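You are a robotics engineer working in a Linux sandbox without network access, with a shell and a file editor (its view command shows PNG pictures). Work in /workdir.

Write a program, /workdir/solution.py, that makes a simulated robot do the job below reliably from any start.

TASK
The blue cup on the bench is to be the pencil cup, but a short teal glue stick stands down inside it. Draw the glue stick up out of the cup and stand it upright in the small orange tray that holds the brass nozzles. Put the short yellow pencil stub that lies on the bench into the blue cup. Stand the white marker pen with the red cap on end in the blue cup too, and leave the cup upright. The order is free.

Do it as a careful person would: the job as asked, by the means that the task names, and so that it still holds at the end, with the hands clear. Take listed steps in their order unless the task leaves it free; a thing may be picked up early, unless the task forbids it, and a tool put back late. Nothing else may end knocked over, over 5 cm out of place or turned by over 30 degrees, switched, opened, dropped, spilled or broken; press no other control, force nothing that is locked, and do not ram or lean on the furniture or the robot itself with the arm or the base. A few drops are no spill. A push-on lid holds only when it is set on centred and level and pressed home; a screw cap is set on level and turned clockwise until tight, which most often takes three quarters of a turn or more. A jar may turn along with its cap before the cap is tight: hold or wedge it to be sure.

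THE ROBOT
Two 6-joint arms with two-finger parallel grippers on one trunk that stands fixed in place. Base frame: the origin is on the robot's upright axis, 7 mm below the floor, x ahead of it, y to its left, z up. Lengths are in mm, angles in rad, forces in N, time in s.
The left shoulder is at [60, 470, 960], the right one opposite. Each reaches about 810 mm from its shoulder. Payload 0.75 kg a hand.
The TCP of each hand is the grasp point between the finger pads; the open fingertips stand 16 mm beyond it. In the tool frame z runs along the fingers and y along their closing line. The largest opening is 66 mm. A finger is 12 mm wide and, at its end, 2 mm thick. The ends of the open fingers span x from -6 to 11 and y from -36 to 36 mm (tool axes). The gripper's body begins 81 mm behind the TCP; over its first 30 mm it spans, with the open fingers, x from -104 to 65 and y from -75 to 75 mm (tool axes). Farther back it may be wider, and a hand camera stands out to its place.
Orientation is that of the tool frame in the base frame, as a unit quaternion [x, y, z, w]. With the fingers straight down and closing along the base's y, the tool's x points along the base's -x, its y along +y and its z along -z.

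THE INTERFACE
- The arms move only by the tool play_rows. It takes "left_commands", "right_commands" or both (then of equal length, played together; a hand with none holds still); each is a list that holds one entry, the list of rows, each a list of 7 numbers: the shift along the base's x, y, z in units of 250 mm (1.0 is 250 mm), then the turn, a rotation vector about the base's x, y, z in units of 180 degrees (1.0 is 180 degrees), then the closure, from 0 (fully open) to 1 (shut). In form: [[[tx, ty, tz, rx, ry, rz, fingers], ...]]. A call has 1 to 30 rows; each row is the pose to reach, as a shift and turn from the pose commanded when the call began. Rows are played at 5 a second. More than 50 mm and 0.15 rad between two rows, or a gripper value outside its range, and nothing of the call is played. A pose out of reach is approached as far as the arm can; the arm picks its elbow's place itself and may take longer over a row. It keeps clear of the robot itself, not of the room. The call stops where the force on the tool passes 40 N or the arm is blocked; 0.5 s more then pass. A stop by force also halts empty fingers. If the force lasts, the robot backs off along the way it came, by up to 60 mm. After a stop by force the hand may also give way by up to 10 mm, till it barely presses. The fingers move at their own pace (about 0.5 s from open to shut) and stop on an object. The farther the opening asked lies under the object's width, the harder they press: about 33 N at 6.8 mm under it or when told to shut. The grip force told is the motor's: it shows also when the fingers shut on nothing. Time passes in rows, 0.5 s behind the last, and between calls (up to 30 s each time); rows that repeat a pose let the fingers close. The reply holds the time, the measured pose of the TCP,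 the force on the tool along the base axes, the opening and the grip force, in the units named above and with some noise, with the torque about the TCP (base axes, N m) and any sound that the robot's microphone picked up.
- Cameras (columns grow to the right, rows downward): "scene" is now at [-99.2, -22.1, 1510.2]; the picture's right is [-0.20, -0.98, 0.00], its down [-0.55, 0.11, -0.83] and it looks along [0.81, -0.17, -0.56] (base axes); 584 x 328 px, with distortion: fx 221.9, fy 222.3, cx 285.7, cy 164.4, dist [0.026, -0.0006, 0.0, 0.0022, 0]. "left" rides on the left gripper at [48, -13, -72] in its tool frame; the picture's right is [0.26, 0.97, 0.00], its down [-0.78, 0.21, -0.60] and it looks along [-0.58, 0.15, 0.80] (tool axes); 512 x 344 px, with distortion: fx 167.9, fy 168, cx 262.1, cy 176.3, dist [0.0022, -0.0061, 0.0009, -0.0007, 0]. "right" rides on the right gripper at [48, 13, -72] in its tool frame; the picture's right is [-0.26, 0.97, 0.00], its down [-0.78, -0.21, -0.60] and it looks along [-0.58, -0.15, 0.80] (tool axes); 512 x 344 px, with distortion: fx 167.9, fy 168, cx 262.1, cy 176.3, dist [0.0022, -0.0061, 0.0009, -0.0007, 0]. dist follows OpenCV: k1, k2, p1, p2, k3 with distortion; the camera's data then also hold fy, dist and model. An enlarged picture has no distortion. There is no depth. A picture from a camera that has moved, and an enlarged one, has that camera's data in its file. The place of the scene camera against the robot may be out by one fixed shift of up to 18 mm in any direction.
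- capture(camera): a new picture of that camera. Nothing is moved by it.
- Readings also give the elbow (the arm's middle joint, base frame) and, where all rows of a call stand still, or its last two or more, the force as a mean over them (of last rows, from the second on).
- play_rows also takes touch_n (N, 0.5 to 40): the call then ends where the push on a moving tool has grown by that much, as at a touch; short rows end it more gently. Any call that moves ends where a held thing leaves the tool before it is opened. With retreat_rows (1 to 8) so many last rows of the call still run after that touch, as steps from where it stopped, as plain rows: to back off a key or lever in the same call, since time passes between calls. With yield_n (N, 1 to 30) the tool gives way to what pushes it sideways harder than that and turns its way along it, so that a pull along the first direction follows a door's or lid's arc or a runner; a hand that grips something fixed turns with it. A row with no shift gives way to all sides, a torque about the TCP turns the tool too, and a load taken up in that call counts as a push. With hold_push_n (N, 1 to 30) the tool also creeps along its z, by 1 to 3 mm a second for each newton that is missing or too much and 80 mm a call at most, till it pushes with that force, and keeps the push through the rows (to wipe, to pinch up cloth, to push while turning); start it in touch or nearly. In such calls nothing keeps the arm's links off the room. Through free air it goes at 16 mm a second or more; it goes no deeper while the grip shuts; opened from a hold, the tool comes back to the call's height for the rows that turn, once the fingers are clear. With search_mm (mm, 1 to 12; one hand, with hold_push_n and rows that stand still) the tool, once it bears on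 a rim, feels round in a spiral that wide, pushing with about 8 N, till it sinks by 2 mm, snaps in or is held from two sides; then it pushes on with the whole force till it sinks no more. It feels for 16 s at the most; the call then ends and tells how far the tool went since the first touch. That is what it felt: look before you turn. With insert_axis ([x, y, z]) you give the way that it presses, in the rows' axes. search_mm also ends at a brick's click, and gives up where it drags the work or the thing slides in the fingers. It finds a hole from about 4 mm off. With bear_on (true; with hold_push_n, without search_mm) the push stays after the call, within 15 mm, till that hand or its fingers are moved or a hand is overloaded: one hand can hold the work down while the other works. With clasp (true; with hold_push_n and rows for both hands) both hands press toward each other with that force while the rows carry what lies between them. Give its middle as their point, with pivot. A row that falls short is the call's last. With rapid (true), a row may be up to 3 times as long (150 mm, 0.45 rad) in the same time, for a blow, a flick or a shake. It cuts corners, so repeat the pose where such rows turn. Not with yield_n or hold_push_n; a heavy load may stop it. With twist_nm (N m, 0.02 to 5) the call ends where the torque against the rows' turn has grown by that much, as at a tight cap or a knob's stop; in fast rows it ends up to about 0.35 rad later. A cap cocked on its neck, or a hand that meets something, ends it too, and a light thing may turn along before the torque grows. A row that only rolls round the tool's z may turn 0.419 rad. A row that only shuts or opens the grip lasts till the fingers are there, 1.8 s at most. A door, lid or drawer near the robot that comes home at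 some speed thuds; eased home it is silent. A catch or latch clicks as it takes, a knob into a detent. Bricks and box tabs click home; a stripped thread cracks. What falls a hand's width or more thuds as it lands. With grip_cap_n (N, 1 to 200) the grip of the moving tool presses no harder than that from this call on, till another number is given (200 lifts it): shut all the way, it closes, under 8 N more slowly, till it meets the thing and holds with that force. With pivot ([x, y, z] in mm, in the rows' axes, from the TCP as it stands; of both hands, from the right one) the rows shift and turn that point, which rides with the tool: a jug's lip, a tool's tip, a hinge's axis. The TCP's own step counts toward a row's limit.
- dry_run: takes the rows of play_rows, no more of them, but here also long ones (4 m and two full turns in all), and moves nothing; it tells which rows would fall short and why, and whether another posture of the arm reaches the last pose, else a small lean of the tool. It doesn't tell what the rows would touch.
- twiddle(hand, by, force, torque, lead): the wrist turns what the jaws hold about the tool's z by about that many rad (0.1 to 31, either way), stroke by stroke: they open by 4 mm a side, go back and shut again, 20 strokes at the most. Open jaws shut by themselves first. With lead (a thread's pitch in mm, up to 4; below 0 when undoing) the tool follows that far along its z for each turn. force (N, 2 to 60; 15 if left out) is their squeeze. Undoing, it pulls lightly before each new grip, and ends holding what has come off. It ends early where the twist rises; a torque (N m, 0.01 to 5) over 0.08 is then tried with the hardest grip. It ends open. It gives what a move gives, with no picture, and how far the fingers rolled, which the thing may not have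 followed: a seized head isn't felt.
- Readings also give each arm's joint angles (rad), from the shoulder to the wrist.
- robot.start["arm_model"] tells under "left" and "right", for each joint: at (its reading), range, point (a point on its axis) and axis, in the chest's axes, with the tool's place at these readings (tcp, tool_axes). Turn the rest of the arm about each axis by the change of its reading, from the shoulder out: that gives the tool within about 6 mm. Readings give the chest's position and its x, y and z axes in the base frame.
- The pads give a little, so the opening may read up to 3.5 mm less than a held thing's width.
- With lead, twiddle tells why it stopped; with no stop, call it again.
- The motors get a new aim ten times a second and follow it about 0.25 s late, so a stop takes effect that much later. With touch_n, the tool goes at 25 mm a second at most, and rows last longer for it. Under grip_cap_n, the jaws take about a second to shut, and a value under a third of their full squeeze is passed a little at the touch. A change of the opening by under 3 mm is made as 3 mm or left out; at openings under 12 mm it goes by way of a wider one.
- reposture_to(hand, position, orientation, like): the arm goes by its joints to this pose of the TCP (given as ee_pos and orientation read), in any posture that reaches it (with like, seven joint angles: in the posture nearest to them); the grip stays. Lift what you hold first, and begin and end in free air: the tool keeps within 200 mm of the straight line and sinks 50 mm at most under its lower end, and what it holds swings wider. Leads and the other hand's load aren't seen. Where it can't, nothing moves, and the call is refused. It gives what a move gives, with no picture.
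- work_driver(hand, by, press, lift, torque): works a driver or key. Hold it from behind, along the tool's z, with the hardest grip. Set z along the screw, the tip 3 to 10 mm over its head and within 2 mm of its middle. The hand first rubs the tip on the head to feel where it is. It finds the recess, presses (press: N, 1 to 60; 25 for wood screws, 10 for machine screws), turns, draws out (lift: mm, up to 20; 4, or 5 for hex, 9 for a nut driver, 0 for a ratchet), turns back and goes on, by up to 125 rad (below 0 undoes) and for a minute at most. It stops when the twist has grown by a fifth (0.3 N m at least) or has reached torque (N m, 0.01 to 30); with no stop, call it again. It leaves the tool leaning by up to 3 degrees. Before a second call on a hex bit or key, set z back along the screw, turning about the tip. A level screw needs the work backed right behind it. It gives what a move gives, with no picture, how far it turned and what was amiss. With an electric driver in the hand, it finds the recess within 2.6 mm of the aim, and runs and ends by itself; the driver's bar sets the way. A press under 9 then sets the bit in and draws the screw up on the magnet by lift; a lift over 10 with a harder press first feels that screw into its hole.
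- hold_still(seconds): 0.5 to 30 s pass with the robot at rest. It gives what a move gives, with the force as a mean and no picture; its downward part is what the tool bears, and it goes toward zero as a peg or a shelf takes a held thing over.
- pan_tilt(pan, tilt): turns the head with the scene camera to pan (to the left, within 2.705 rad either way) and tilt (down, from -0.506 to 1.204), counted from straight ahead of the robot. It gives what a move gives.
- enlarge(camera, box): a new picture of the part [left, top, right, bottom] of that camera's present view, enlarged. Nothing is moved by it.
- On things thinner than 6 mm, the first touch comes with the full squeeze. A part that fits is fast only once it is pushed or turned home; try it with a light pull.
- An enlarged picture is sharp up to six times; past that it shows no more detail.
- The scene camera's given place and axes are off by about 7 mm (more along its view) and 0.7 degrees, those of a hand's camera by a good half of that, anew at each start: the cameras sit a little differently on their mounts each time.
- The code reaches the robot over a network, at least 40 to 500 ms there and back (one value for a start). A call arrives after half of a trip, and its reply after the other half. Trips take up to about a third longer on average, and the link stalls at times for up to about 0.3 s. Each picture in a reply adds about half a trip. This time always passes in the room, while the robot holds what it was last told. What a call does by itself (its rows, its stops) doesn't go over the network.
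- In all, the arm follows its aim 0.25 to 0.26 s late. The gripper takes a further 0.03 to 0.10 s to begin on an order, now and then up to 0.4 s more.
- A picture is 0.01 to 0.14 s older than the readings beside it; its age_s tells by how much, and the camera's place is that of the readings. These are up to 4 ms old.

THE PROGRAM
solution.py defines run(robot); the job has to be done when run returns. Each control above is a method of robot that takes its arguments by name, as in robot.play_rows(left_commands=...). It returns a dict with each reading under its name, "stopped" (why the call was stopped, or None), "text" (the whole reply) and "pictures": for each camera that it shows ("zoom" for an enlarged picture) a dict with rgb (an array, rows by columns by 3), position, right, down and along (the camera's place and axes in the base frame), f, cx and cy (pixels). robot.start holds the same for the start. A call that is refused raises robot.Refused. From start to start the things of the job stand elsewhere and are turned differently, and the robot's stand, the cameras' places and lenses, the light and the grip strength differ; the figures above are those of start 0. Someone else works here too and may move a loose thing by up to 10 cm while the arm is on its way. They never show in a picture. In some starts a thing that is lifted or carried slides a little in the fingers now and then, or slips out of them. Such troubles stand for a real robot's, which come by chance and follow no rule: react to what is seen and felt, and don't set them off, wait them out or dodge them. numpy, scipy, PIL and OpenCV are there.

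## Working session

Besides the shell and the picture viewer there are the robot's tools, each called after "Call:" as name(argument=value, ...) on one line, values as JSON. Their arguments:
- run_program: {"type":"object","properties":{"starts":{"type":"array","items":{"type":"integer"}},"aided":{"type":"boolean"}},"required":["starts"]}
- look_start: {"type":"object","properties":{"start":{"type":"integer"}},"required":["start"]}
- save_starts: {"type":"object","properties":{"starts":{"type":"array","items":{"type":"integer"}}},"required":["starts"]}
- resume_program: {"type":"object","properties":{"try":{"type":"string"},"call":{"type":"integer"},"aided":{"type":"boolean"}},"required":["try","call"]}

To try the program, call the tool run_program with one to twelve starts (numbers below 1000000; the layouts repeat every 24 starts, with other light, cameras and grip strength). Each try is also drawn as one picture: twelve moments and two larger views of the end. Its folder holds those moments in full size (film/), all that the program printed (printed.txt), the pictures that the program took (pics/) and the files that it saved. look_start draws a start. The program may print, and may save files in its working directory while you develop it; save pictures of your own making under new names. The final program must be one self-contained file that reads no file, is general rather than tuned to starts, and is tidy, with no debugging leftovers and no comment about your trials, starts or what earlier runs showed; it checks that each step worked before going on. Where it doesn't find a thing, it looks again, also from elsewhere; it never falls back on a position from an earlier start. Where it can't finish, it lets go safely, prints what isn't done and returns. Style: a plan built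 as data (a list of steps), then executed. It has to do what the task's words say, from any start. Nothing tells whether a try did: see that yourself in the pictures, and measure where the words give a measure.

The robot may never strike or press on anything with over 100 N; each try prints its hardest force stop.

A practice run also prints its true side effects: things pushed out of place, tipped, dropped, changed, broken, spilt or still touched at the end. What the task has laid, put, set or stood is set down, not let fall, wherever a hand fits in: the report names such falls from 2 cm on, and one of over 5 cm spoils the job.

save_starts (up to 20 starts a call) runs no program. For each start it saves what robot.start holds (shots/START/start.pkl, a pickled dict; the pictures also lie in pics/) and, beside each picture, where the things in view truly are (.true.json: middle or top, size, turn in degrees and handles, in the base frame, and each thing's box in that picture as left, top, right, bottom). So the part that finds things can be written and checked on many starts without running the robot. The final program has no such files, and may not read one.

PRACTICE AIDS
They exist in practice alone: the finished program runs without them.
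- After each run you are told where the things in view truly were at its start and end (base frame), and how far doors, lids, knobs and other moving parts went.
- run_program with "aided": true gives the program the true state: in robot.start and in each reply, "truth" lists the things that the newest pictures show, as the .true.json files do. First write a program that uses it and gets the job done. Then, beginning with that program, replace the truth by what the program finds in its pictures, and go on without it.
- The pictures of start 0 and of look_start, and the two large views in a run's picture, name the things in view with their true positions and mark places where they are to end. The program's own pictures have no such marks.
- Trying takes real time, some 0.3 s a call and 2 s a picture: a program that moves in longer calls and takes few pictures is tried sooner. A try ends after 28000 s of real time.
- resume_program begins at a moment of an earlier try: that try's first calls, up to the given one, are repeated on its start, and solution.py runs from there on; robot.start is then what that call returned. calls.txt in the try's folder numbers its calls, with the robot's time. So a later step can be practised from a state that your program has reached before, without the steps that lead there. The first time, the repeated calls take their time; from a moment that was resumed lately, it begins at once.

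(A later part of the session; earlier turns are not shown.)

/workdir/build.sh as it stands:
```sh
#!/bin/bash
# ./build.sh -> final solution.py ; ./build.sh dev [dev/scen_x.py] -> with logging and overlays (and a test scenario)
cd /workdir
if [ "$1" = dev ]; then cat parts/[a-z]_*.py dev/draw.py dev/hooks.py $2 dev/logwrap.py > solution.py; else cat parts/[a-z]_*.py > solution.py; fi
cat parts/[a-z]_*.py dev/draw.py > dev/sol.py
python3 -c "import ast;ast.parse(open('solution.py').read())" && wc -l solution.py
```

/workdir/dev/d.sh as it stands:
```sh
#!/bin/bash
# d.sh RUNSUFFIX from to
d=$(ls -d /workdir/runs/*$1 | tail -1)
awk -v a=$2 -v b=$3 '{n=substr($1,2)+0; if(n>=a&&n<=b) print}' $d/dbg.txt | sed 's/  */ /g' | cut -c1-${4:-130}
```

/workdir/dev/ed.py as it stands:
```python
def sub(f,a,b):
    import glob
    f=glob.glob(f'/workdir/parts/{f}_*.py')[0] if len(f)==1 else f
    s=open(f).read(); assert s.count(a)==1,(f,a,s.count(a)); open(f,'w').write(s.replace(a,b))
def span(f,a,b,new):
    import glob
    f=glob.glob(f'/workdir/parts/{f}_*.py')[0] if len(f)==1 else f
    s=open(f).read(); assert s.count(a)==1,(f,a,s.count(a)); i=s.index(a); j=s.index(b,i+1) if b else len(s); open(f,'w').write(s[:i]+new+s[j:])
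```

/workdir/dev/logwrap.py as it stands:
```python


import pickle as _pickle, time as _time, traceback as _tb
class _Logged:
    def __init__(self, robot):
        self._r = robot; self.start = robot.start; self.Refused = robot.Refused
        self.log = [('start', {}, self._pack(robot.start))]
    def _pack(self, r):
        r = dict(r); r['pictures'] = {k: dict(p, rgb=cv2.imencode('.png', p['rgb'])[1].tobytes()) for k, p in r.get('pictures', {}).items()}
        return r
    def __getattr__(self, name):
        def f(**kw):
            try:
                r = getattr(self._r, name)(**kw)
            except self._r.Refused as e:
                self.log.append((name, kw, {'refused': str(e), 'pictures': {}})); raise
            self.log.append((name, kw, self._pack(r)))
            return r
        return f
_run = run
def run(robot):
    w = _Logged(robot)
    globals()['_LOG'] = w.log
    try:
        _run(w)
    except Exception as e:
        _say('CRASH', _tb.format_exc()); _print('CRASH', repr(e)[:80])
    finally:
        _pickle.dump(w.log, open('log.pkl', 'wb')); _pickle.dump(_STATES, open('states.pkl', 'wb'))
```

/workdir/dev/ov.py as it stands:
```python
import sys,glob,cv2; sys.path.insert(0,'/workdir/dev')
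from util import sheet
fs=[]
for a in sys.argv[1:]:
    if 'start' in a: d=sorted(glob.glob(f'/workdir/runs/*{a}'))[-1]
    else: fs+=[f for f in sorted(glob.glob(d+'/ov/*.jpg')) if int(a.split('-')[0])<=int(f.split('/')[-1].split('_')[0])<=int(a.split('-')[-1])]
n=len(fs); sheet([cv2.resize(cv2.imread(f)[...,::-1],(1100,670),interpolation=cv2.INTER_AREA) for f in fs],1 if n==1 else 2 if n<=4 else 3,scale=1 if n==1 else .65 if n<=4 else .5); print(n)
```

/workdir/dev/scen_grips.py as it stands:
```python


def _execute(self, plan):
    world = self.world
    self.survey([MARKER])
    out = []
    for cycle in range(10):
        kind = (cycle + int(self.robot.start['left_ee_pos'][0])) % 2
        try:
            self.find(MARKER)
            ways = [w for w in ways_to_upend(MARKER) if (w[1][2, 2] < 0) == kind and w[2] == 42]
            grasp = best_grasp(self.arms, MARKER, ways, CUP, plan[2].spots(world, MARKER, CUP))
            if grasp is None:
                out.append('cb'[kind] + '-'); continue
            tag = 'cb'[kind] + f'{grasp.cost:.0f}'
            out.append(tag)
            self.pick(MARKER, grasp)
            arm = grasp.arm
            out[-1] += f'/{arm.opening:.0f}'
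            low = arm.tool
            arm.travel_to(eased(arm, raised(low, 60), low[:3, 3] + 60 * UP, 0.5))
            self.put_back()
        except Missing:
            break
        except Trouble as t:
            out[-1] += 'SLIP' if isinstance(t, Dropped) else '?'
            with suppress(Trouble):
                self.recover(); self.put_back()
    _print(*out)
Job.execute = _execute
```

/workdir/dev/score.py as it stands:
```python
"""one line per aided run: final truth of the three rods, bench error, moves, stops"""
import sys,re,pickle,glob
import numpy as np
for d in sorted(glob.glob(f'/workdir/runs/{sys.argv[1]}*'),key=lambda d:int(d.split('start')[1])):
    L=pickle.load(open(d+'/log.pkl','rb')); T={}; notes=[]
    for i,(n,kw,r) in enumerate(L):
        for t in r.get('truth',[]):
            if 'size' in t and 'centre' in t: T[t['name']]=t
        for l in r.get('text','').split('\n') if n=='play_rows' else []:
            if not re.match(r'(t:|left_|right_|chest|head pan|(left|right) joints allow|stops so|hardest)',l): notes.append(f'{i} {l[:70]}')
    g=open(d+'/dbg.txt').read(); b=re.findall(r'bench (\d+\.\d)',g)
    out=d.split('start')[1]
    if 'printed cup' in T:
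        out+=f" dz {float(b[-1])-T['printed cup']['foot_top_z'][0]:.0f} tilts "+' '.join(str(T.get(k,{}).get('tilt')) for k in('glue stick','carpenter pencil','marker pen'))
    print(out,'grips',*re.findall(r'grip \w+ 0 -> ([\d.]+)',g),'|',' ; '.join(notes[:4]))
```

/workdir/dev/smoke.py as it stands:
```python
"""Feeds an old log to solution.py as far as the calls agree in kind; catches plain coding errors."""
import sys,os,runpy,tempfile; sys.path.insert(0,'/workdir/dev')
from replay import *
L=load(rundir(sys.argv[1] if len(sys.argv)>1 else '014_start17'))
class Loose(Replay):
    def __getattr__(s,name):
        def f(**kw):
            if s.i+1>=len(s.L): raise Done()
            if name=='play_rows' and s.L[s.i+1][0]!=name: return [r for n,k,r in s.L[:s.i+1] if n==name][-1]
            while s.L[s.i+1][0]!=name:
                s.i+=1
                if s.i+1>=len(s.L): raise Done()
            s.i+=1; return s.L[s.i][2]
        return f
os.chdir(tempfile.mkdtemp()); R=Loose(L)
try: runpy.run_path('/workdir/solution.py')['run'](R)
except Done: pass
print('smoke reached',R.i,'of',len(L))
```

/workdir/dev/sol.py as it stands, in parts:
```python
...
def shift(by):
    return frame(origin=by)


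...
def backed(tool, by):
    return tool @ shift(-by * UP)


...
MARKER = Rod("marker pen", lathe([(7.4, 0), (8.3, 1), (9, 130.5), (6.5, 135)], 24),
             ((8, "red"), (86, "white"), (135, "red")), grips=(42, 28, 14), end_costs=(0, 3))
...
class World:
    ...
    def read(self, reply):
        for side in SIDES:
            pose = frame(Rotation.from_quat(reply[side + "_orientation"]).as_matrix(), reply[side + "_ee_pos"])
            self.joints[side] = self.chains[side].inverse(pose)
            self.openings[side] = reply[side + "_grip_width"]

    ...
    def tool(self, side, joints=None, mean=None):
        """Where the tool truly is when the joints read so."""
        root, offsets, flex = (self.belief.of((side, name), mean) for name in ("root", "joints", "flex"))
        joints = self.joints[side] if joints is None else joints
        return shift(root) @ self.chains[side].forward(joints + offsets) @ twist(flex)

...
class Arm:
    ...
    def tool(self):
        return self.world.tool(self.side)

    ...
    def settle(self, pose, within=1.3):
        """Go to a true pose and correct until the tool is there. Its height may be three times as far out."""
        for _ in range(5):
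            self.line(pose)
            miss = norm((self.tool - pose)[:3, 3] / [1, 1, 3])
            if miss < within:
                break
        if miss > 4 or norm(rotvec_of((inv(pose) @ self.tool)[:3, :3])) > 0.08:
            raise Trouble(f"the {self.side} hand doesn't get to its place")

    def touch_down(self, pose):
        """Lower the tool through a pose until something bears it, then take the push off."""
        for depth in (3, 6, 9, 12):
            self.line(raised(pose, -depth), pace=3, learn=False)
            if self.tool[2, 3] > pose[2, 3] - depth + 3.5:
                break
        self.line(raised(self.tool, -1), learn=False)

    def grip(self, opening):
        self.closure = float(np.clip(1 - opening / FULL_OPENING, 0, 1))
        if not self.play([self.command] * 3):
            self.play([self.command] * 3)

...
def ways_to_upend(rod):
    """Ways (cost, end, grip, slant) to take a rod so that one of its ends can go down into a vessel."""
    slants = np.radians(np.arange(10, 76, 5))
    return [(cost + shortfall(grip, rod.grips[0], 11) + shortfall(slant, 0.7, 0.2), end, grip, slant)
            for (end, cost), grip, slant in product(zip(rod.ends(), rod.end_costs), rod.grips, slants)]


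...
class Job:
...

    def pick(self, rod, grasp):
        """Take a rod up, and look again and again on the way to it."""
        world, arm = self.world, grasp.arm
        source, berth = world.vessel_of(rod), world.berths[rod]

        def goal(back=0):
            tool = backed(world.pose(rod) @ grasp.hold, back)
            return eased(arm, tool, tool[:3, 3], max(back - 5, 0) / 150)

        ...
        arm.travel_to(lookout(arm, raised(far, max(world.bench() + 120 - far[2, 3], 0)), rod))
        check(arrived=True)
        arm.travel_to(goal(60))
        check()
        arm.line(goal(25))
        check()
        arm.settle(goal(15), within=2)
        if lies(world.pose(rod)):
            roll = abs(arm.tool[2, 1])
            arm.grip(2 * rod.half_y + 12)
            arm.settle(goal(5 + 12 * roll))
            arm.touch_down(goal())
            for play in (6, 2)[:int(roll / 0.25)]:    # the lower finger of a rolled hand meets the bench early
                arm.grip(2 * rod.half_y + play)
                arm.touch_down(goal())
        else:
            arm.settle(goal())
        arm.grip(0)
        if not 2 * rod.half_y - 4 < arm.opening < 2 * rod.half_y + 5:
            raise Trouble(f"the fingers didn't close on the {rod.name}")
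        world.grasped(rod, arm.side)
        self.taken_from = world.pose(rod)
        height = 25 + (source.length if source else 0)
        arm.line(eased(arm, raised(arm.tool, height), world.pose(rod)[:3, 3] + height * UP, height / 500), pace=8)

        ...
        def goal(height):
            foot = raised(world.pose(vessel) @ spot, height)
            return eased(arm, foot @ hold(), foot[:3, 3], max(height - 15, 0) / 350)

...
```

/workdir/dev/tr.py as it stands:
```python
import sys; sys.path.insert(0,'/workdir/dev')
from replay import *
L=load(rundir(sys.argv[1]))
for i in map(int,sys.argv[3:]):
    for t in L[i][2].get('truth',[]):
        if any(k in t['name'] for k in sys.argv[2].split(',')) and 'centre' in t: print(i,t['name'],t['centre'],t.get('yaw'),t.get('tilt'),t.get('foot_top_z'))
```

Call:
run_program(starts=[149,173,197,133,157,140,164,145,147,143,137,131], aided=true)

```text
start 149: the program ran to its end; ended at 260 s after 168 calls; force stops 0; side effects: none; picture: runs/026_start149/film.png
truly, at the start (base frame, mm): glue stick middle [551.0, 20.0, 919.0], turned -95.0 degrees; screw tray top [408.0, 248.0, 864.0], turned -78.0 degrees; carpenter pencil middle [385.0, 143.0, 865.0], turned -10.0 degrees; printed cup middle [551.0, 20.0, 899.0], turned -95.0 degrees; marker pen middle [638.0, -82.0, 870.0], turned -33.0 degrees; brass nozzle middle [403.0, 234.0, 869.0], turned -88.0 degrees; brass nozzle middle [398.0, 259.0, 869.0], turned -88.0 degrees; screw tray middle [408.0, 248.0, 874.0], turned -78.0 degrees; press ram middle [468.0, 429.0, 1024.0], slid to -0.0 (shut 0.0, open 62.0); press lever middle [509.0, 468.0, 1121.0], turned to -0.0 degrees (shut 0.0, open 110.0); sanding block middle [547.0, 301.0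, 876.0], turned -95.0 degrees; ball bearing middle [573.0, 148.0, 865.0], turned -95.0 degrees; printed wheel middle [589.0, 217.0, 867.0], turned -95.0 degrees; cleaning cloth middle [296.0, 295.0, 727.0], its own corners [[300.0, 408.0, 648.0], [281.0, 181.0, 656.0], [294.0, 188.0, 656.0], [306.0, 414.0, 663.0]], 9% lying open; ball bearing middle [613.0, 145.0, 865.0], turned -95.0 degrees
truly, at the end (base frame, mm): glue stick middle [417.0, 279.0, 914.0], turned 18.0 degrees; screw tray top [408.0, 248.0, 864.0], turned -78.0 degrees; carpenter pencil middle [568.0, 7.0, 901.0], turned 51.0 degrees; printed cup middle [553.0, 19.0, 899.0], turned -95.0 degrees; marker pen middle [542.0, 27.0, 938.0], turned 58.0 degrees; press ram middle [468.0, 429.0, 1024.0], slid to -0.0 (shut 0.0, open 62.0); press lever middle [509.0, 468.0, 1121.0], turned to -0.0 degrees (shut 0.0, open 110.0); screw tray middle [408.0, 248.0, 874.0], turned -78.0 degrees; sanding block middle [547.0, 301.0, 876.0], turned -95.0 degrees; cleaning cloth middle [296.0, 295.0, 727.0], its own corners [[300.0, 408.0, 648.0], [281.0, 181.0, 656.0], [294.0, 188.0, 656.0], [306.0, 414.0, 663.0]], 9% lying open; steel cup middle [638.0, 414.0, 891.0], turned -95.0 degrees
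truly, parts that move: press ram slides from 0 (shut) to 62 (open) mm: -0 at the start, -0 to -0 on the way, -0 at the end; press lever turns from 0 (shut) to 110 (open) degrees: -0 at the start, -0 to -0 on the way, -0 at the end

start 173: the program ran to its end; ended at 210 s after 166 calls; force stops 0; side effects: none; picture: runs/026_start173/film.png
truly, at the start (base frame, mm): glue stick middle [551.0, 20.0, 919.0], turned -95.0 degrees; screw tray top [408.0, 248.0, 864.0], turned -78.0 degrees; carpenter pencil middle [385.0, 143.0, 865.0], turned -10.0 degrees; printed cup middle [551.0, 20.0, 899.0], turned -95.0 degrees; marker pen middle [638.0, -82.0, 870.0], turned -33.0 degrees; brass nozzle middle [403.0, 234.0, 869.0], turned -88.0 degrees; brass nozzle middle [398.0, 259.0, 869.0], turned -88.0 degrees; screw tray middle [408.0, 248.0, 874.0], turned -78.0 degrees; press ram middle [468.0, 429.0, 1024.0], slid to -0.0 (shut 0.0, open 62.0); ball bearing middle [573.0, 148.0, 865.0], turned -95.0 degrees; sanding block middle [547.0, 301.0, 876.0], turned -95.0 degrees; press lever middle [509.0, 468.0, 1121.0], turned to -0.0 degrees (shut 0.0, open 110.0); printed wheel middle [589.0, 217.0, 867.0], turned -95.0 degrees; cleaning cloth middle [296.0, 295.0, 727.0], its own corners [[300.0, 408.0, 648.0], [281.0, 181.0, 656.0], [294.0, 188.0, 656.0], [306.0, 414.0, 663.0]], 9% lying open; ball bearing middle [613.0, 145.0, 865.0], turned -95.0 degrees
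truly, at the end (base frame, mm): glue stick middle [419.0, 277.0, 914.0], turned 21.0 degrees; screw tray top [408.0, 248.0, 864.0], turned -78.0 degrees; carpenter pencil middle [565.0, 7.0, 901.0], turned 50.0 degrees; printed cup middle [551.0, 20.0, 899.0], turned -95.0 degrees; marker pen middle [541.0, 31.0, 938.0], turned 23.0 degrees; press ram middle [468.0, 429.0, 1024.0], slid to -0.0 (shut 0.0, open 62.0); press lever middle [509.0, 468.0, 1121.0], turned to -0.0 degrees (shut 0.0, open 110.0); screw tray middle [408.0, 248.0, 874.0], turned -78.0 degrees; sanding block middle [547.0, 301.0, 876.0], turned -95.0 degrees; cleaning cloth middle [296.0, 295.0, 727.0], its own corners [[300.0, 408.0, 648.0], [281.0, 181.0, 656.0], [294.0, 188.0, 656.0], [306.0, 414.0, 663.0]], 9% lying open; steel cup middle [638.0, 414.0, 891.0], turned -95.0 degrees
truly, parts that move: press ram slides from 0 (shut) to 62 (open) mm: -0 at the start, -0 to -0 on the way, -0 at the end; press lever turns from 0 (shut) to 110 (open) degrees: -0 at the start, -0 to -0 on the way, -0 at the end

start 197: the program ran to its end; ended at 336 s after 250 calls; force stops 0; side effects: none; picture: runs/026_start197/film.png
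truly, at the start (base frame, mm): glue stick middle [551.0, 20.0, 919.0], turned -95.0 degrees; screw tray top [407.0, 248.0, 864.0], turned -78.0 degrees; carpenter pencil middle [385.0, 143.0, 865.0], turned -10.0 degrees; printed cup middle [551.0, 20.0, 899.0], turned -95.0 degrees; marker pen middle [638.0, -82.0, 870.0], turned -33.0 degrees; brass nozzle middle [403.0, 234.0, 869.0], turned -88.0 degrees; brass nozzle middle [398.0, 259.0, 869.0], turned -88.0 degrees; screw tray middle [407.0, 248.0, 874.0], turned -78.0 degrees; press ram middle [468.0, 429.0, 1024.0], slid to -0.0 (shut 0.0, open 62.0); press lever middle [509.0, 468.0, 1121.0], turned to -0.0 degrees (shut 0.0, open 110.0); sanding block middle [547.0, 302.0, 876.0], turned -95.0 degrees; ball bearing middle [573.0, 149.0, 865.0], turned -95.0 degrees; printed wheel middle [589.0, 217.0, 867.0], turned -95.0 degrees; ball bearing middle [613.0, 145.0, 865.0], turned -95.0 degrees; cleaning cloth middle [295.0, 295.0, 727.0], its own corners [[300.0, 408.0, 648.0], [281.0, 181.0, 656.0], [294.0, 188.0, 656.0], [306.0, 415.0, 663.0]], 9% lying open
truly, at the end (base frame, mm): glue stick middle [417.0, 279.0, 914.0], turned 20.0 degrees; screw tray top [408.0, 248.0, 864.0], turned -78.0 degrees; carpenter pencil middle [569.0, 11.0, 901.0], turned -114.0 degrees; printed cup middle [553.0, 20.0, 899.0], turned -95.0 degrees; marker pen middle [542.0, 25.0, 938.0], turned -103.0 degrees; press ram middle [468.0, 429.0, 1024.0], slid to -0.0 (shut 0.0, open 62.0); press lever middle [509.0, 468.0, 1121.0], turned to -0.0 degrees (shut 0.0, open 110.0); screw tray middle [408.0, 248.0, 874.0], turned -78.0 degrees; sanding block middle [547.0, 302.0, 876.0], turned -95.0 degrees; cleaning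 cloth middle [295.0, 295.0, 727.0], its own corners [[300.0, 408.0, 648.0], [281.0, 181.0, 656.0], [294.0, 188.0, 656.0], [306.0, 415.0, 663.0]], 9% lying open; steel cup middle [637.0, 414.0, 891.0], turned -95.0 degrees
truly, parts that move: press ram slides from 0 (shut) to 62 (open) mm: -0 at the start, -0 to -0 on the way, -0 at the end; press lever turns from 0 (shut) to 110 (open) degrees: -0 at the start, -0 to -0 on the way, -0 at the end
80 pen: the pencil stub is not where it was
157 mar: the fingers didn't close on the marker pen
189 mar: the fingers didn't close on the marker pen

start 133: the program ran to its end; ended at 249 s after 180 calls; force stops 0; side effects: none; picture: runs/026_start133/film.png
truly, at the start (base frame, mm): glue stick middle [554.0, 6.0, 926.0], turned -94.0 degrees; screw tray top [382.0, 106.0, 871.0], turned 78.0 degrees; carpenter pencil middle [482.0, -8.0, 871.0], turned 15.0 degrees; printed cup middle [554.0, 6.0, 906.0], turned -94.0 degrees; marker pen middle [629.0, -119.0, 877.0], turned 33.0 degrees; brass nozzle middle [392.0, 117.0, 876.0], turned 68.0 degrees; screw tray middle [382.0, 106.0, 881.0], turned 78.0 degrees; brass nozzle middle [387.0, 93.0, 876.0], turned 68.0 degrees; press ram middle [465.0, 414.0, 1031.0], slid to -0.0 (shut 0.0, open 62.0); press lever middle [505.0, 454.0, 1128.0], turned to -0.0 degrees (shut 0.0, open 110.0); sanding block middle [546.0, 287.0, 883.0], turned -94.0 degrees; ball bearing middle [574.0, 135.0, 872.0], turned -94.0 degrees; printed wheel middle [589.0, 204.0, 874.0], turned -94.0 degrees; ball bearing middle [614.0, 132.0, 872.0], turned -94.0 degrees; cleaning cloth middle [294.0, 278.0, 734.0], its own corners [[297.0, 390.0, 655.0], [281.0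, 163.0, 662.0], [294.0, 171.0, 663.0], [303.0, 397.0, 670.0]], 9% lying open
truly, at the end (base frame, mm): glue stick middle [365.0, 111.0, 921.0], turned 16.0 degrees; screw tray top [382.0, 106.0, 871.0], turned 78.0 degrees; carpenter pencil middle [569.0, -8.0, 908.0], turned -132.0 degrees; printed cup middle [555.0, 6.0, 906.0], turned -94.0 degrees; marker pen middle [544.0, 17.0, 945.0], turned 92.0 degrees; press ram middle [465.0, 414.0, 1031.0], slid to -0.0 (shut 0.0, open 62.0); press lever middle [505.0, 454.0, 1128.0], turned to -0.0 degrees (shut 0.0, open 110.0); sanding block middle [546.0, 287.0, 883.0], turned -94.0 degrees; steel cup middle [635.0, 401.0, 898.0], turned -94.0 degrees; cleaning cloth middle [294.0, 278.0, 734.0], its own corners [[297.0, 390.0, 655.0], [281.0, 163.0, 662.0], [294.0, 171.0, 663.0], [303.0, 397.0, 670.0]], 9% lying open; brass nozzle middle [392.0, 117.0, 876.0], turned 68.0 degrees; screw tray middle [382.0, 106.0, 881.0], turned 78.0 degrees; lid middle [704.0, 516.0, 1032.0], turned -4.0 degrees
truly, parts that move: press ram slides from 0 (shut) to 62 (open) mm: -0 at the start, -0 to -0 on the way, -0 at the end; press lever turns from 0 (shut) to 110 (open) degrees: -0 at the start, -0 to -0 on the way, -0 at the end
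83 pen: the pencil stub is not where it was

start 157: the program ran to its end; ended at 221 s after 162 calls; force stops 0; side effects: none; picture: runs/026_start157/film.png
truly, at the start (base frame, mm): glue stick middle [554.0, 6.0, 926.0], turned -94.0 degrees; screw tray top [382.0, 106.0, 871.0], turned 78.0 degrees; carpenter pencil middle [482.0, -8.0, 871.0], turned 15.0 degrees; printed cup middle [554.0, 6.0, 906.0], turned -94.0 degrees; marker pen middle [629.0, -119.0, 877.0], turned 33.0 degrees; screw tray middle [382.0, 106.0, 881.0], turned 78.0 degrees; brass nozzle middle [387.0, 93.0, 876.0], turned 68.0 degrees; brass nozzle middle [392.0, 117.0, 876.0], turned 68.0 degrees; press ram middle [465.0, 414.0, 1031.0], slid to -0.0 (shut 0.0, open 62.0); ball bearing middle [574.0, 135.0, 872.0], turned -94.0 degrees; sanding block middle [546.0, 287.0, 883.0], turned -94.0 degrees; press lever middle [505.0, 454.0, 1128.0], turned to -0.0 degrees (shut 0.0, open 110.0); printed wheel middle [589.0, 204.0, 874.0], turned -94.0 degrees; ball bearing middle [614.0, 132.0, 872.0], turned -94.0 degrees; cleaning cloth middle [294.0, 278.0, 734.0], its own corners [[297.0, 390.0, 655.0], [281.0, 163.0, 662.0], [294.0, 171.0, 663.0], [303.0, 397.0, 670.0]], 9% lying open
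truly, at the end (base frame, mm): glue stick middle [360.0, 85.0, 921.0], turned -52.0 degrees; screw tray top [382.0, 107.0, 871.0], turned 78.0 degrees; carpenter pencil middle [569.0, -6.0, 908.0], turned -128.0 degrees; printed cup middle [554.0, 6.0, 906.0], turned -94.0 degrees; marker pen middle [541.0, 15.0, 945.0], turned 88.0 degrees; press ram middle [465.0, 414.0, 1031.0], slid to -0.0 (shut 0.0, open 62.0); press lever middle [505.0, 454.0, 1128.0], turned to -0.0 degrees (shut 0.0, open 110.0); sanding block middle [546.0, 287.0, 883.0], turned -94.0 degrees; steel cup middle [635.0, 401.0, 898.0], turned -94.0 degrees; cleaning cloth middle [294.0, 278.0, 734.0], its own corners [[297.0, 390.0, 655.0], [281.0, 163.0, 662.0], [294.0, 171.0, 663.0], [303.0, 397.0, 670.0]], 9% lying open; brass nozzle middle [392.0, 117.0, 876.0], turned 68.0 degrees; lid middle [704.0, 516.0, 1032.0], turned -4.0 degrees; screw tray middle [382.0, 107.0, 881.0], turned 78.0 degrees
truly, parts that move: press ram slides from 0 (shut) to 62 (open) mm: -0 at the start, -0 to -0 on the way, -0 at the end; press lever turns from 0 (shut) to 110 (open) degrees: -0 at the start, -0 to -0 on the way, -0 at the end

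start 140: the program ran to its end; ended at 236 s after 152 calls; force stops 1, the hardest at 45 N; side effects: none; picture: runs/026_start140/film.png
truly, at the start (base frame, mm): glue stick middle [374.0, -382.0, 923.0], turned 178.0 degrees; screw tray top [475.0, -262.0, 869.0], turned 164.0 degrees; carpenter pencil middle [322.0, -207.0, 869.0], turned 21.0 degrees; printed cup middle [374.0, -382.0, 903.0], turned 178.0 degrees; marker pen middle [310.0, -494.0, 875.0], turned 144.0 degrees; ball bearing middle [504.0, -396.0, 869.0], turned 178.0 degrees; ball bearing middle [503.0, -436.0, 869.0], turned 178.0 degrees; screw tray middle [475.0, -262.0, 878.0], turned 164.0 degrees; hex driver middle [498.0, -536.0, 872.0], turned 178.0 degrees; printed wheel middle [574.0, -408.0, 872.0], turned 178.0 degrees
truly, at the end (base frame, mm): glue stick middle [497.0, -284.0, 918.0], turned -173.0 degrees; screw tray top [475.0, -262.0, 869.0], turned 164.0 degrees; carpenter pencil middle [395.0, -388.0, 905.0], turned -101.0 degrees; printed cup middle [376.0, -383.0, 903.0], turned 178.0 degrees; marker pen middle [365.0, -376.0, 942.0], turned 125.0 degrees; ball bearing middle [503.0, -436.0, 869.0], turned 178.0 degrees; ball bearing middle [504.0, -396.0, 869.0], turned 178.0 degrees; hex driver middle [498.0, -536.0, 872.0], turned 178.0 degrees; screw tray middle [475.0, -262.0, 878.0], turned 164.0 degrees; brass nozzle middle [465.0, -251.0, 874.0], turned 154.0 degrees; brass nozzle middle [489.0, -258.0, 874.0], turned 154.0 degrees; printed wheel middle [574.0, -408.0, 872.0], turned 178.0 degrees
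truly, parts that move: press ram slides from 0 (shut) to 62 (open) mm: -0 at the start, -0 to -0 on the way, -0 at the end; press lever turns from 0 (shut) to 110 (open) degrees: -0 at the start, -0 to -0 on the way, -0 at the end

start 164: the program ran to its end; ended at 179 s after 154 calls; force stops 0; side effects: none; picture: runs/026_start164/film.png
truly, at the start (base frame, mm): glue stick middle [374.0, -382.0, 923.0], turned 178.0 degrees; screw tray top [475.0, -262.0, 869.0], turned 164.0 degrees; carpenter pencil middle [322.0, -207.0, 869.0], turned 21.0 degrees; printed cup middle [374.0, -382.0, 903.0], turned 178.0 degrees; marker pen middle [310.0, -494.0, 875.0], turned 144.0 degrees; hex driver middle [498.0, -536.0, 872.0], turned 178.0 degrees; ball bearing middle [503.0, -436.0, 869.0], turned 178.0 degrees; ball bearing middle [504.0, -396.0, 869.0], turned 178.0 degrees; printed wheel middle [574.0, -408.0, 872.0], turned 178.0 degrees; screw tray middle [475.0, -262.0, 878.0], turned 164.0 degrees; brass nozzle middle [465.0, -251.0, 874.0], turned 154.0 degrees; test cube middle [497.0, -786.0, 881.0], turned -162.0 degrees; sanding block middle [655.0, -361.0, 881.0], turned 178.0 degrees
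truly, at the end (base frame, mm): glue stick middle [497.0, -284.0, 918.0], turned -177.0 degrees; screw tray top [475.0, -262.0, 869.0], turned 164.0 degrees; carpenter pencil middle [389.0, -367.0, 905.0], turned -50.0 degrees; printed cup middle [375.0, -381.0, 903.0], turned 178.0 degrees; marker pen middle [366.0, -390.0, 942.0], turned 99.0 degrees; ball bearing middle [503.0, -436.0, 869.0], turned 178.0 degrees; ball bearing middle [504.0, -396.0, 869.0], turned 178.0 degrees; hex driver middle [498.0, -536.0, 872.0], turned 178.0 degrees; screw tray middle [475.0, -262.0, 878.0], turned 164.0 degrees; brass nozzle middle [465.0, -251.0, 874.0], turned 154.0 degrees; brass nozzle middle [490.0, -258.0, 874.0], turned 154.0 degrees; printed wheel middle [574.0, -408.0, 872.0], turned 178.0 degrees
truly, parts that move: press ram slides from 0 (shut) to 62 (open) mm: -0 at the start, -0 to -0 on the way, -0 at the end; press lever turns from 0 (shut) to 110 (open) degrees: -0 at the start, -0 to -0 on the way, -0 at the end

start 145: the program ran to its end; ended at 216 s after 164 calls; force stops 0; side effects: none; picture: runs/026_start145/film.png
truly, at the start (base frame, mm): glue stick middle [525.0, -45.0, 915.0], turned -131.0 degrees; screw tray top [496.0, 184.0, 861.0], turned -123.0 degrees; carpenter pencil middle [398.0, 53.0, 861.0], turned -53.0 degrees; printed cup middle [525.0, -45.0, 896.0], turned -131.0 degrees; marker pen middle [646.0, -197.0, 867.0], turned 117.0 degrees; screw tray middle [496.0, 184.0, 870.0], turned -123.0 degrees; ball bearing middle [618.0, 47.0, 861.0], turned -131.0 degrees
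truly, at the end (base frame, mm): glue stick middle [526.0, 198.0, 910.0], turned -55.0 degrees; screw tray top [496.0, 184.0, 861.0], turned -123.0 degrees; carpenter pencil middle [541.0, -30.0, 898.0], turned 138.0 degrees; printed cup middle [527.0, -44.0, 896.0], turned -131.0 degrees; marker pen middle [513.0, -50.0, 935.0], turned 39.0 degrees; brass nozzle middle [496.0, 199.0, 866.0], turned -133.0 degrees; brass nozzle middle [483.0, 178.0, 866.0], turned -133.0 degrees; screw tray middle [496.0, 184.0, 870.0], turned -123.0 degrees; press ram middle [695.0, 337.0, 1021.0], slid to -0.0 (shut 0.0, open 62.0)
truly, parts that move: press ram slides from 0 (shut) to 62 (open) mm: -0 at the start, -0 to -0 on the way, -0 at the end; press lever turns from 0 (shut) to 110 (open) degrees: -0 at the start, -0 to -0 on the way, -0 at the end

start 147: the program ran to its end; ended at 264 s after 193 calls; force stops 0; side effects: none; picture: runs/026_start147/film.png
truly, at the start (base frame, mm): glue stick middle [505.0, -32.0, 913.0], turned -137.0 degrees; screw tray top [480.0, 138.0, 858.0], turned 98.0 degrees; carpenter pencil middle [321.0, 11.0, 859.0], turned 19.0 degrees; printed cup middle [505.0, -32.0, 893.0], turned -137.0 degrees; marker pen middle [612.0, -243.0, 864.0], turned -166.0 degrees; screw tray middle [480.0, 138.0, 868.0], turned 98.0 degrees; ball bearing middle [606.0, 50.0, 859.0], turned -137.0 degrees; ball bearing middle [634.0, 21.0, 859.0], turned -137.0 degrees
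truly, at the end (base frame, mm): glue stick middle [470.0, 108.0, 908.0], turned -153.0 degrees; screw tray top [480.0, 138.0, 858.0], turned 98.0 degrees; carpenter pencil middle [519.0, -21.0, 894.0], turned 129.0 degrees; printed cup middle [505.0, -32.0, 893.0], turned -137.0 degrees; marker pen middle [499.0, -39.0, 932.0], turned -7.0 degrees; brass nozzle middle [486.0, 151.0, 863.0], turned 88.0 degrees
truly, parts that move: press ram slides from 0 (shut) to 62 (open) mm: -0 at the start, -0 to -0 on the way, -0 at the end; press lever turns from 0 (shut) to 110 (open) degrees: -0 at the start, -0 to -0 on the way, -0 at the end
140 mar: the marker pen slipped out of the fingers

start 143: the program ran to its end; ended at 234 s after 162 calls; force stops 0; side effects: none; picture: runs/026_start143/film.png
truly, at the start (base frame, mm): glue stick middle [518.0, 40.0, 917.0], turned -129.0 degrees; screw tray top [494.0, 220.0, 862.0], turned -151.0 degrees; carpenter pencil middle [434.0, -11.0, 862.0], turned -37.0 degrees; printed cup middle [518.0, 40.0, 897.0], turned -129.0 degrees; marker pen middle [496.0, -96.0, 868.0], turned 169.0 degrees; screw tray middle [494.0, 220.0, 872.0], turned -151.0 degrees; ball bearing middle [607.0, 135.0, 863.0], turned -129.0 degrees; ball bearing middle [639.0, 110.0, 863.0], turned -129.0 degrees; printed wheel middle [659.0, 184.0, 865.0], turned -129.0 degrees
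truly, at the end (base frame, mm): glue stick middle [527.0, 218.0, 912.0], turned -136.0 degrees; screw tray top [494.0, 220.0, 862.0], turned -152.0 degrees; carpenter pencil middle [527.0, 60.0, 899.0], turned 153.0 degrees; printed cup middle [519.0, 40.0, 897.0], turned -129.0 degrees; marker pen middle [515.0, 28.0, 936.0], turned 131.0 degrees; brass nozzle middle [480.0, 220.0, 867.0], turned -161.0 degrees; brass nozzle middle [502.0, 232.0, 867.0], turned -161.0 degrees; screw tray middle [494.0, 220.0, 872.0], turned -152.0 degrees; press ram middle [675.0, 427.0, 1022.0], slid to -0.0 (shut 0.0, open 62.0); cleaning cloth middle [457.0, 411.0, 725.0], its own corners [[522.0, 502.0, 646.0], [382.0, 324.0, 653.0], [396.0, 323.0, 654.0], [532.0, 504.0, 661.0]], 9% lying open
truly, parts that move: press ram slides from 0 (shut) to 62 (open) mm: -0 at the start, -0 to -0 on the way, -0 at the end; press lever turns from 0 (shut) to 110 (open) degrees: -0 at the start, -0 to -0 on the way, -0 at the end

start 137: the program ran to its end; ended at 232 s after 179 calls; force stops 0; side effects: none; picture: runs/026_start137/film.png
truly, at the start (base frame, mm): glue stick middle [546.0, 5.0, 923.0], turned -130.0 degrees; screw tray top [527.0, 202.0, 868.0], turned 128.0 degrees; carpenter pencil middle [365.0, 86.0, 869.0], turned -19.0 degrees; printed cup middle [546.0, 5.0, 903.0], turned -130.0 degrees; marker pen middle [550.0, -96.0, 874.0], turned -45.0 degrees; screw tray middle [527.0, 202.0, 878.0], turned 128.0 degrees; ball bearing middle [638.0, 97.0, 869.0], turned -130.0 degrees
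truly, at the end (base frame, mm): glue stick middle [528.0, 169.0, 918.0], turned -147.0 degrees; screw tray top [527.0, 202.0, 868.0], turned 128.0 degrees; carpenter pencil middle [565.0, -14.0, 906.0], turned -134.0 degrees; printed cup middle [547.0, 3.0, 903.0], turned -131.0 degrees; marker pen middle [544.0, 11.0, 942.0], turned -15.0 degrees; brass nozzle middle [525.0, 217.0, 873.0], turned 118.0 degrees; screw tray middle [527.0, 202.0, 878.0], turned 128.0 degrees; brass nozzle middle [541.0, 197.0, 873.0], turned 118.0 degrees
truly, parts that move: press ram slides from 0 (shut) to 62 (open) mm: -0 at the start, -0 to -0 on the way, -0 at the end; press lever turns from 0 (shut) to 110 (open) degrees: -0 at the start, -0 to -0 on the way, -0 at the end
122 mar: the marker pen is not where it was

start 131: the program ran to its end; ended at 247 s after 175 calls; force stops 0; side effects: none; picture: runs/026_start131/film.png
truly, at the start (base frame, mm): glue stick middle [519.0, -6.0, 910.0], turned -134.0 degrees; screw tray top [580.0, 292.0, 855.0], turned -159.0 degrees; carpenter pencil middle [467.0, 113.0, 856.0], turned 116.0 degrees; printed cup middle [519.0, -6.0, 890.0], turned -134.0 degrees; marker pen middle [609.0, -254.0, 861.0], turned 11.0 degrees; ball bearing middle [616.0, 82.0, 856.0], turned -134.0 degrees; screw tray middle [580.0, 292.0, 865.0], turned -159.0 degrees
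truly, at the end (base frame, mm): glue stick middle [613.0, 285.0, 905.0], turned -121.0 degrees; screw tray top [580.0, 292.0, 855.0], turned -159.0 degrees; carpenter pencil middle [531.0, 9.0, 892.0], turned -41.0 degrees; printed cup middle [519.0, -6.0, 890.0], turned -134.0 degrees; marker pen middle [504.0, -10.0, 929.0], turned 111.0 degrees; screw tray middle [580.0, 292.0, 865.0], turned -159.0 degrees
truly, parts that move: press ram slides from 0 (shut) to 62 (open) mm: -0 at the start, -0 to -0 on the way, -0 at the end; press lever turns from 0 (shut) to 110 (open) degrees: -0 at the start, -0 to -0 on the way, -0 at the end
80 pen: the pencil stub is not where it was
```

```bash
cd /workdir && python3 dev/score.py 026 | cut -c1-70; python3 dev/grips.py 26 marker | grep -E "_(149|173|197|147)"; dev/d.sh 026_start197 147 157; python3 dev/tr.py 026_start197 marker 148 150 151 152 153 154 155 156 157 185 186 187 188 189; grep "GRASP mar" runs/026_start197/dbg.txt; python3 dev/ov.py 026_start197 141-147
```

```text
131 dz -2 tilts 0 70 90 grips 23.2 11.8 15.5 | 
133 dz -1 tilts 0 71 90 grips 22.9 11.8 15.6 | 
137 dz 2 tilts 0 80 90 grips 23.2 11.9 15.6 | 
140 dz 3 tilts 0 70 90 grips 23.3 12.0 18.9 | 122 stopped in row 5 (ri
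143 dz 1 tilts 0 73 90 grips 23.2 12.0 18.8 | 
145 dz 2 tilts 0 70 90 grips 23.2 12.2 15.6 | 
147 dz -1 tilts 0 68 89 grips 23.3 11.9 18.7 16.5 | 140 stopped in row
149 dz 5 tilts 0 70 91 grips 23.4 11.7 15.5 | 
157 dz -0 tilts 0 70 91 grips 23.2 11.9 15.7 | 
164 dz 3 tilts 0 70 90 grips 23.5 11.9 19.0 | 
173 dz 3 tilts 0 69 91 grips 23.2 11.9 15.4 | 
197 dz 3 tilts 0 69 90 grips 23.4 11.8 0.0 0.0 15.0 | 
26_147 30 roll  0.11 at  89 depth  2.7 y -0.8 depth  2.4 y -0.7 [18.7, 18.7, 0.0, 7.9] SLIP
26_147 35 roll  0.11 at  90 depth  2.0 y  1.5 depth  1.2 y  1.7 [16.5, 16.5, 16.5, 16.5] 
26_149 -15 roll -0.54 at  43 depth  2.8 y  3.2 depth  3.4 y  4.3 [15.5, 15.5, 15.5, 15.5] 
26_173 -15 roll -0.43 at  29 depth  0.3 y  3.2 depth  0.3 y  3.1 [15.4, 15.4, 15.4, 15.4] 
26_197 -15 roll -0.55 at  41 depth  1.9 y  7.4 depth -2.3 y 11.6 [0.0, 8.1, 8.1, 8.1] 
26_197 -10 roll -0.63 at  42 depth  1.4 y  5.7 depth  0.9 y  5.3 [0.0, 8.1, 8.1, 8.1] 
26_197 -10 roll -0.70 at  30 depth  1.1 y  3.0 depth  1.1 y  3.6 [15.0, 15.0, 15.0, 15.0] 
[147] grip right 30.0 -> 30.0
[148] line right [605.5 -68.1 890.5] miss [-0.3 0. 0. ]
[149] line right [612. -63. 886.9] miss [0.6 2. 8.6]
[150] line right [612.5 -62.8 887.3] miss [0.5 0.3 1.4]
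[151] grip right 24.0 -> 24.1
[152] line right [613.3 -60.9 885.7] miss [1.9 4.1 7.5]
[153] line right [613.5 -60.4 886. ] miss [0.2 0.5 1.3]
[154] grip right 20.0 -> 21.3
[155] line right [613.5 -60.1 886.1] miss [2.1 4.9 7.9]
[156] line right [613.2 -60.2 886.6] miss [-0.3 -0.1 1.5]
[157] grip right 0 -> 0.0
[157] PRINT stand the marker pen in the cup: the fingers didn't close on the marker pen
148 marker pen [638.0, -82.0, 870.0] -33.0 0 [861.0, 879.0]
150 marker pen [638.0, -82.0, 870.0] -33.0 0 [861.0, 879.0]
151 marker pen [646.0, -71.0, 871.0] -36.0 72 [859.0, 884.0]
152 marker pen [647.0, -70.0, 871.0] -36.0 81 [859.0, 883.0]
153 marker pen [647.0, -70.0, 871.0] -36.0 83 [860.0, 883.0]
154 marker pen [647.0, -71.0, 871.0] -35.0 81 [860.0, 883.0]
155 marker pen [647.0, -71.0, 871.0] -35.0 84 [860.0, 883.0]
156 marker pen [646.0, -71.0, 871.0] -35.0 83 [860.0, 883.0]
157 marker pen [647.0, -70.0, 871.0] -36.0 83 [860.0, 883.0]
185 marker pen [661.0, -51.0, 869.0] -36.0 142 [855.0, 884.0]
186 marker pen [660.0, -52.0, 869.0] -36.0 146 [855.0, 883.0]
187 marker pen [660.0, -52.0, 869.0] -36.0 145 [855.0, 883.0]
188 marker pen [660.0, -52.0, 869.0] -36.0 145 [855.0, 883.0]
189 marker pen [661.0, -51.0, 869.0] -37.0 145 [855.0, 883.0]
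[134] GRASP marker pen right 25.6 40.0 slant -15
[166] GRASP marker pen right 41.6 30.0 slant -10
[198] GRASP marker pen right 67.0 30.0 slant -10
4
```

View /tmp/a.png

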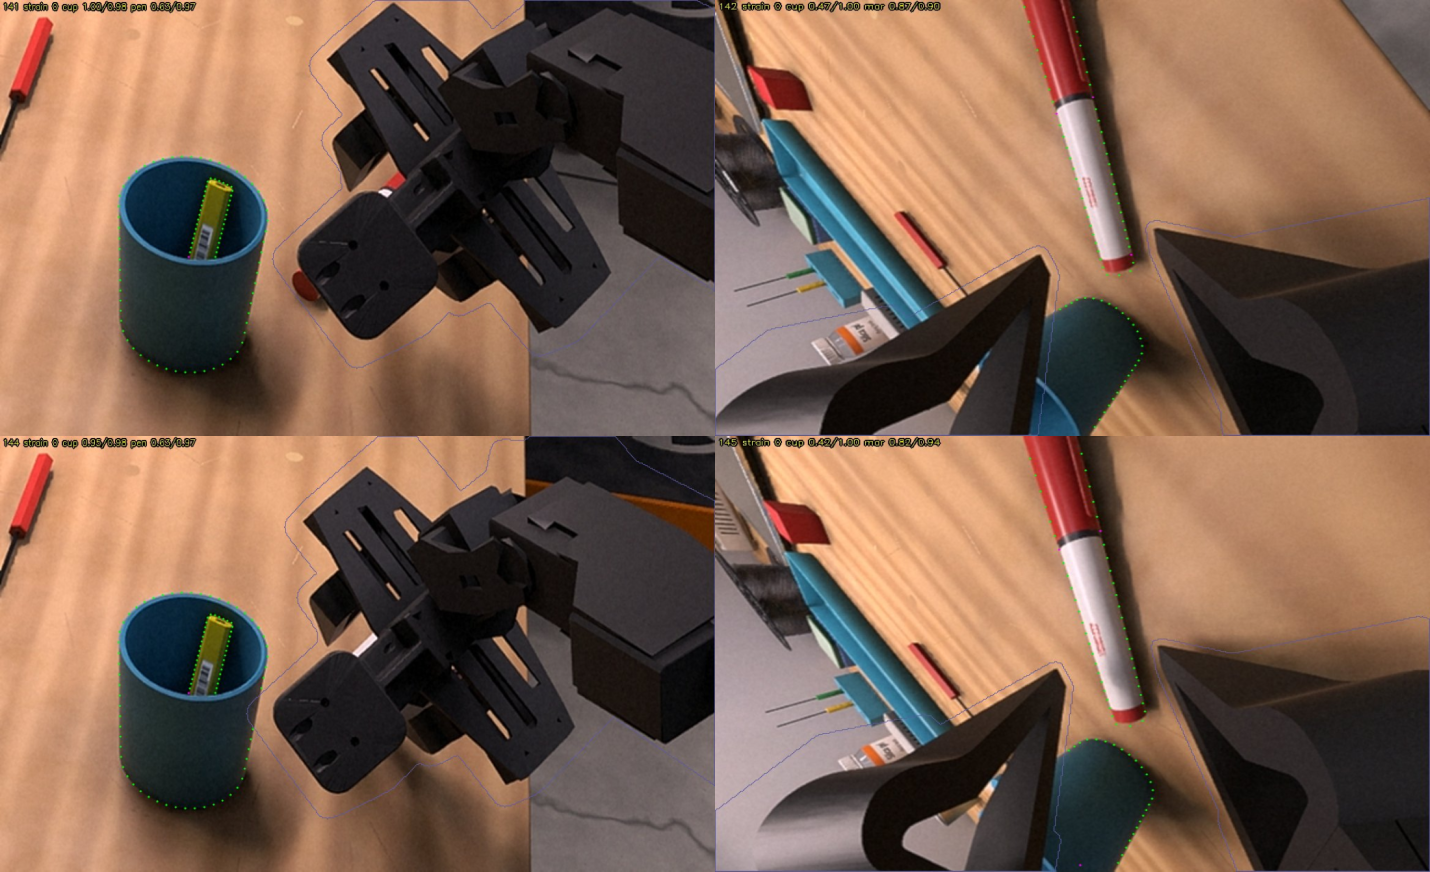

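```bash
cd /workdir && python3 - <<'E'
import sys; sys.path.insert(0,'dev')
from ed import *
span('h','''            roll = abs(arm.tool[2, 1])''','''        else:
            arm.settle(goal())''','''            self.straddle(arm, rod, goal())
''')
sub('h','''    def pick(self''','''    @staticmethod
    def straddle(arm, rod, tool):
        """Bring the fingertips down to the bench on both sides of a lying rod.

        The lower finger of a rolled hand meets the bench early and slides toward the rod, so it is given more room,
        and the hand sinks in stages as the fingers narrow.
        """
        roll = tool[2, 1]
        aim = tool @ shift([0, -7 * roll, 0])
        arm.grip(2 * rod.half_y + 12)
        arm.settle(backed(tool, 5 + 12 * abs(roll)))
        arm.touch_down(aim)
        for play in (6, 2)[:int(abs(roll) / 0.25)]:
            arm.grip(2 * rod.half_y + play)
            arm.touch_down(aim)

    def pick(self''')
s=open('dev/scen_grips.py').read()
s=s.replace("range(10)","range(5)").replace("[w for w in ways_to_upend(MARKER) if (w[1][2, 2] < 0) == kind and w[2] == 42]","ways_to_upend(MARKER)").replace("'cb'[kind]","''")
open('dev/scen_repeat.py','w').write(s)
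E
./build.sh dev dev/scen_repeat.py; python3 dev/smoke.py 024_start114 | tail -3
```

```text
1804 solution.py
CRASH KeyError('scene')
smoke reached 119 of 161
```

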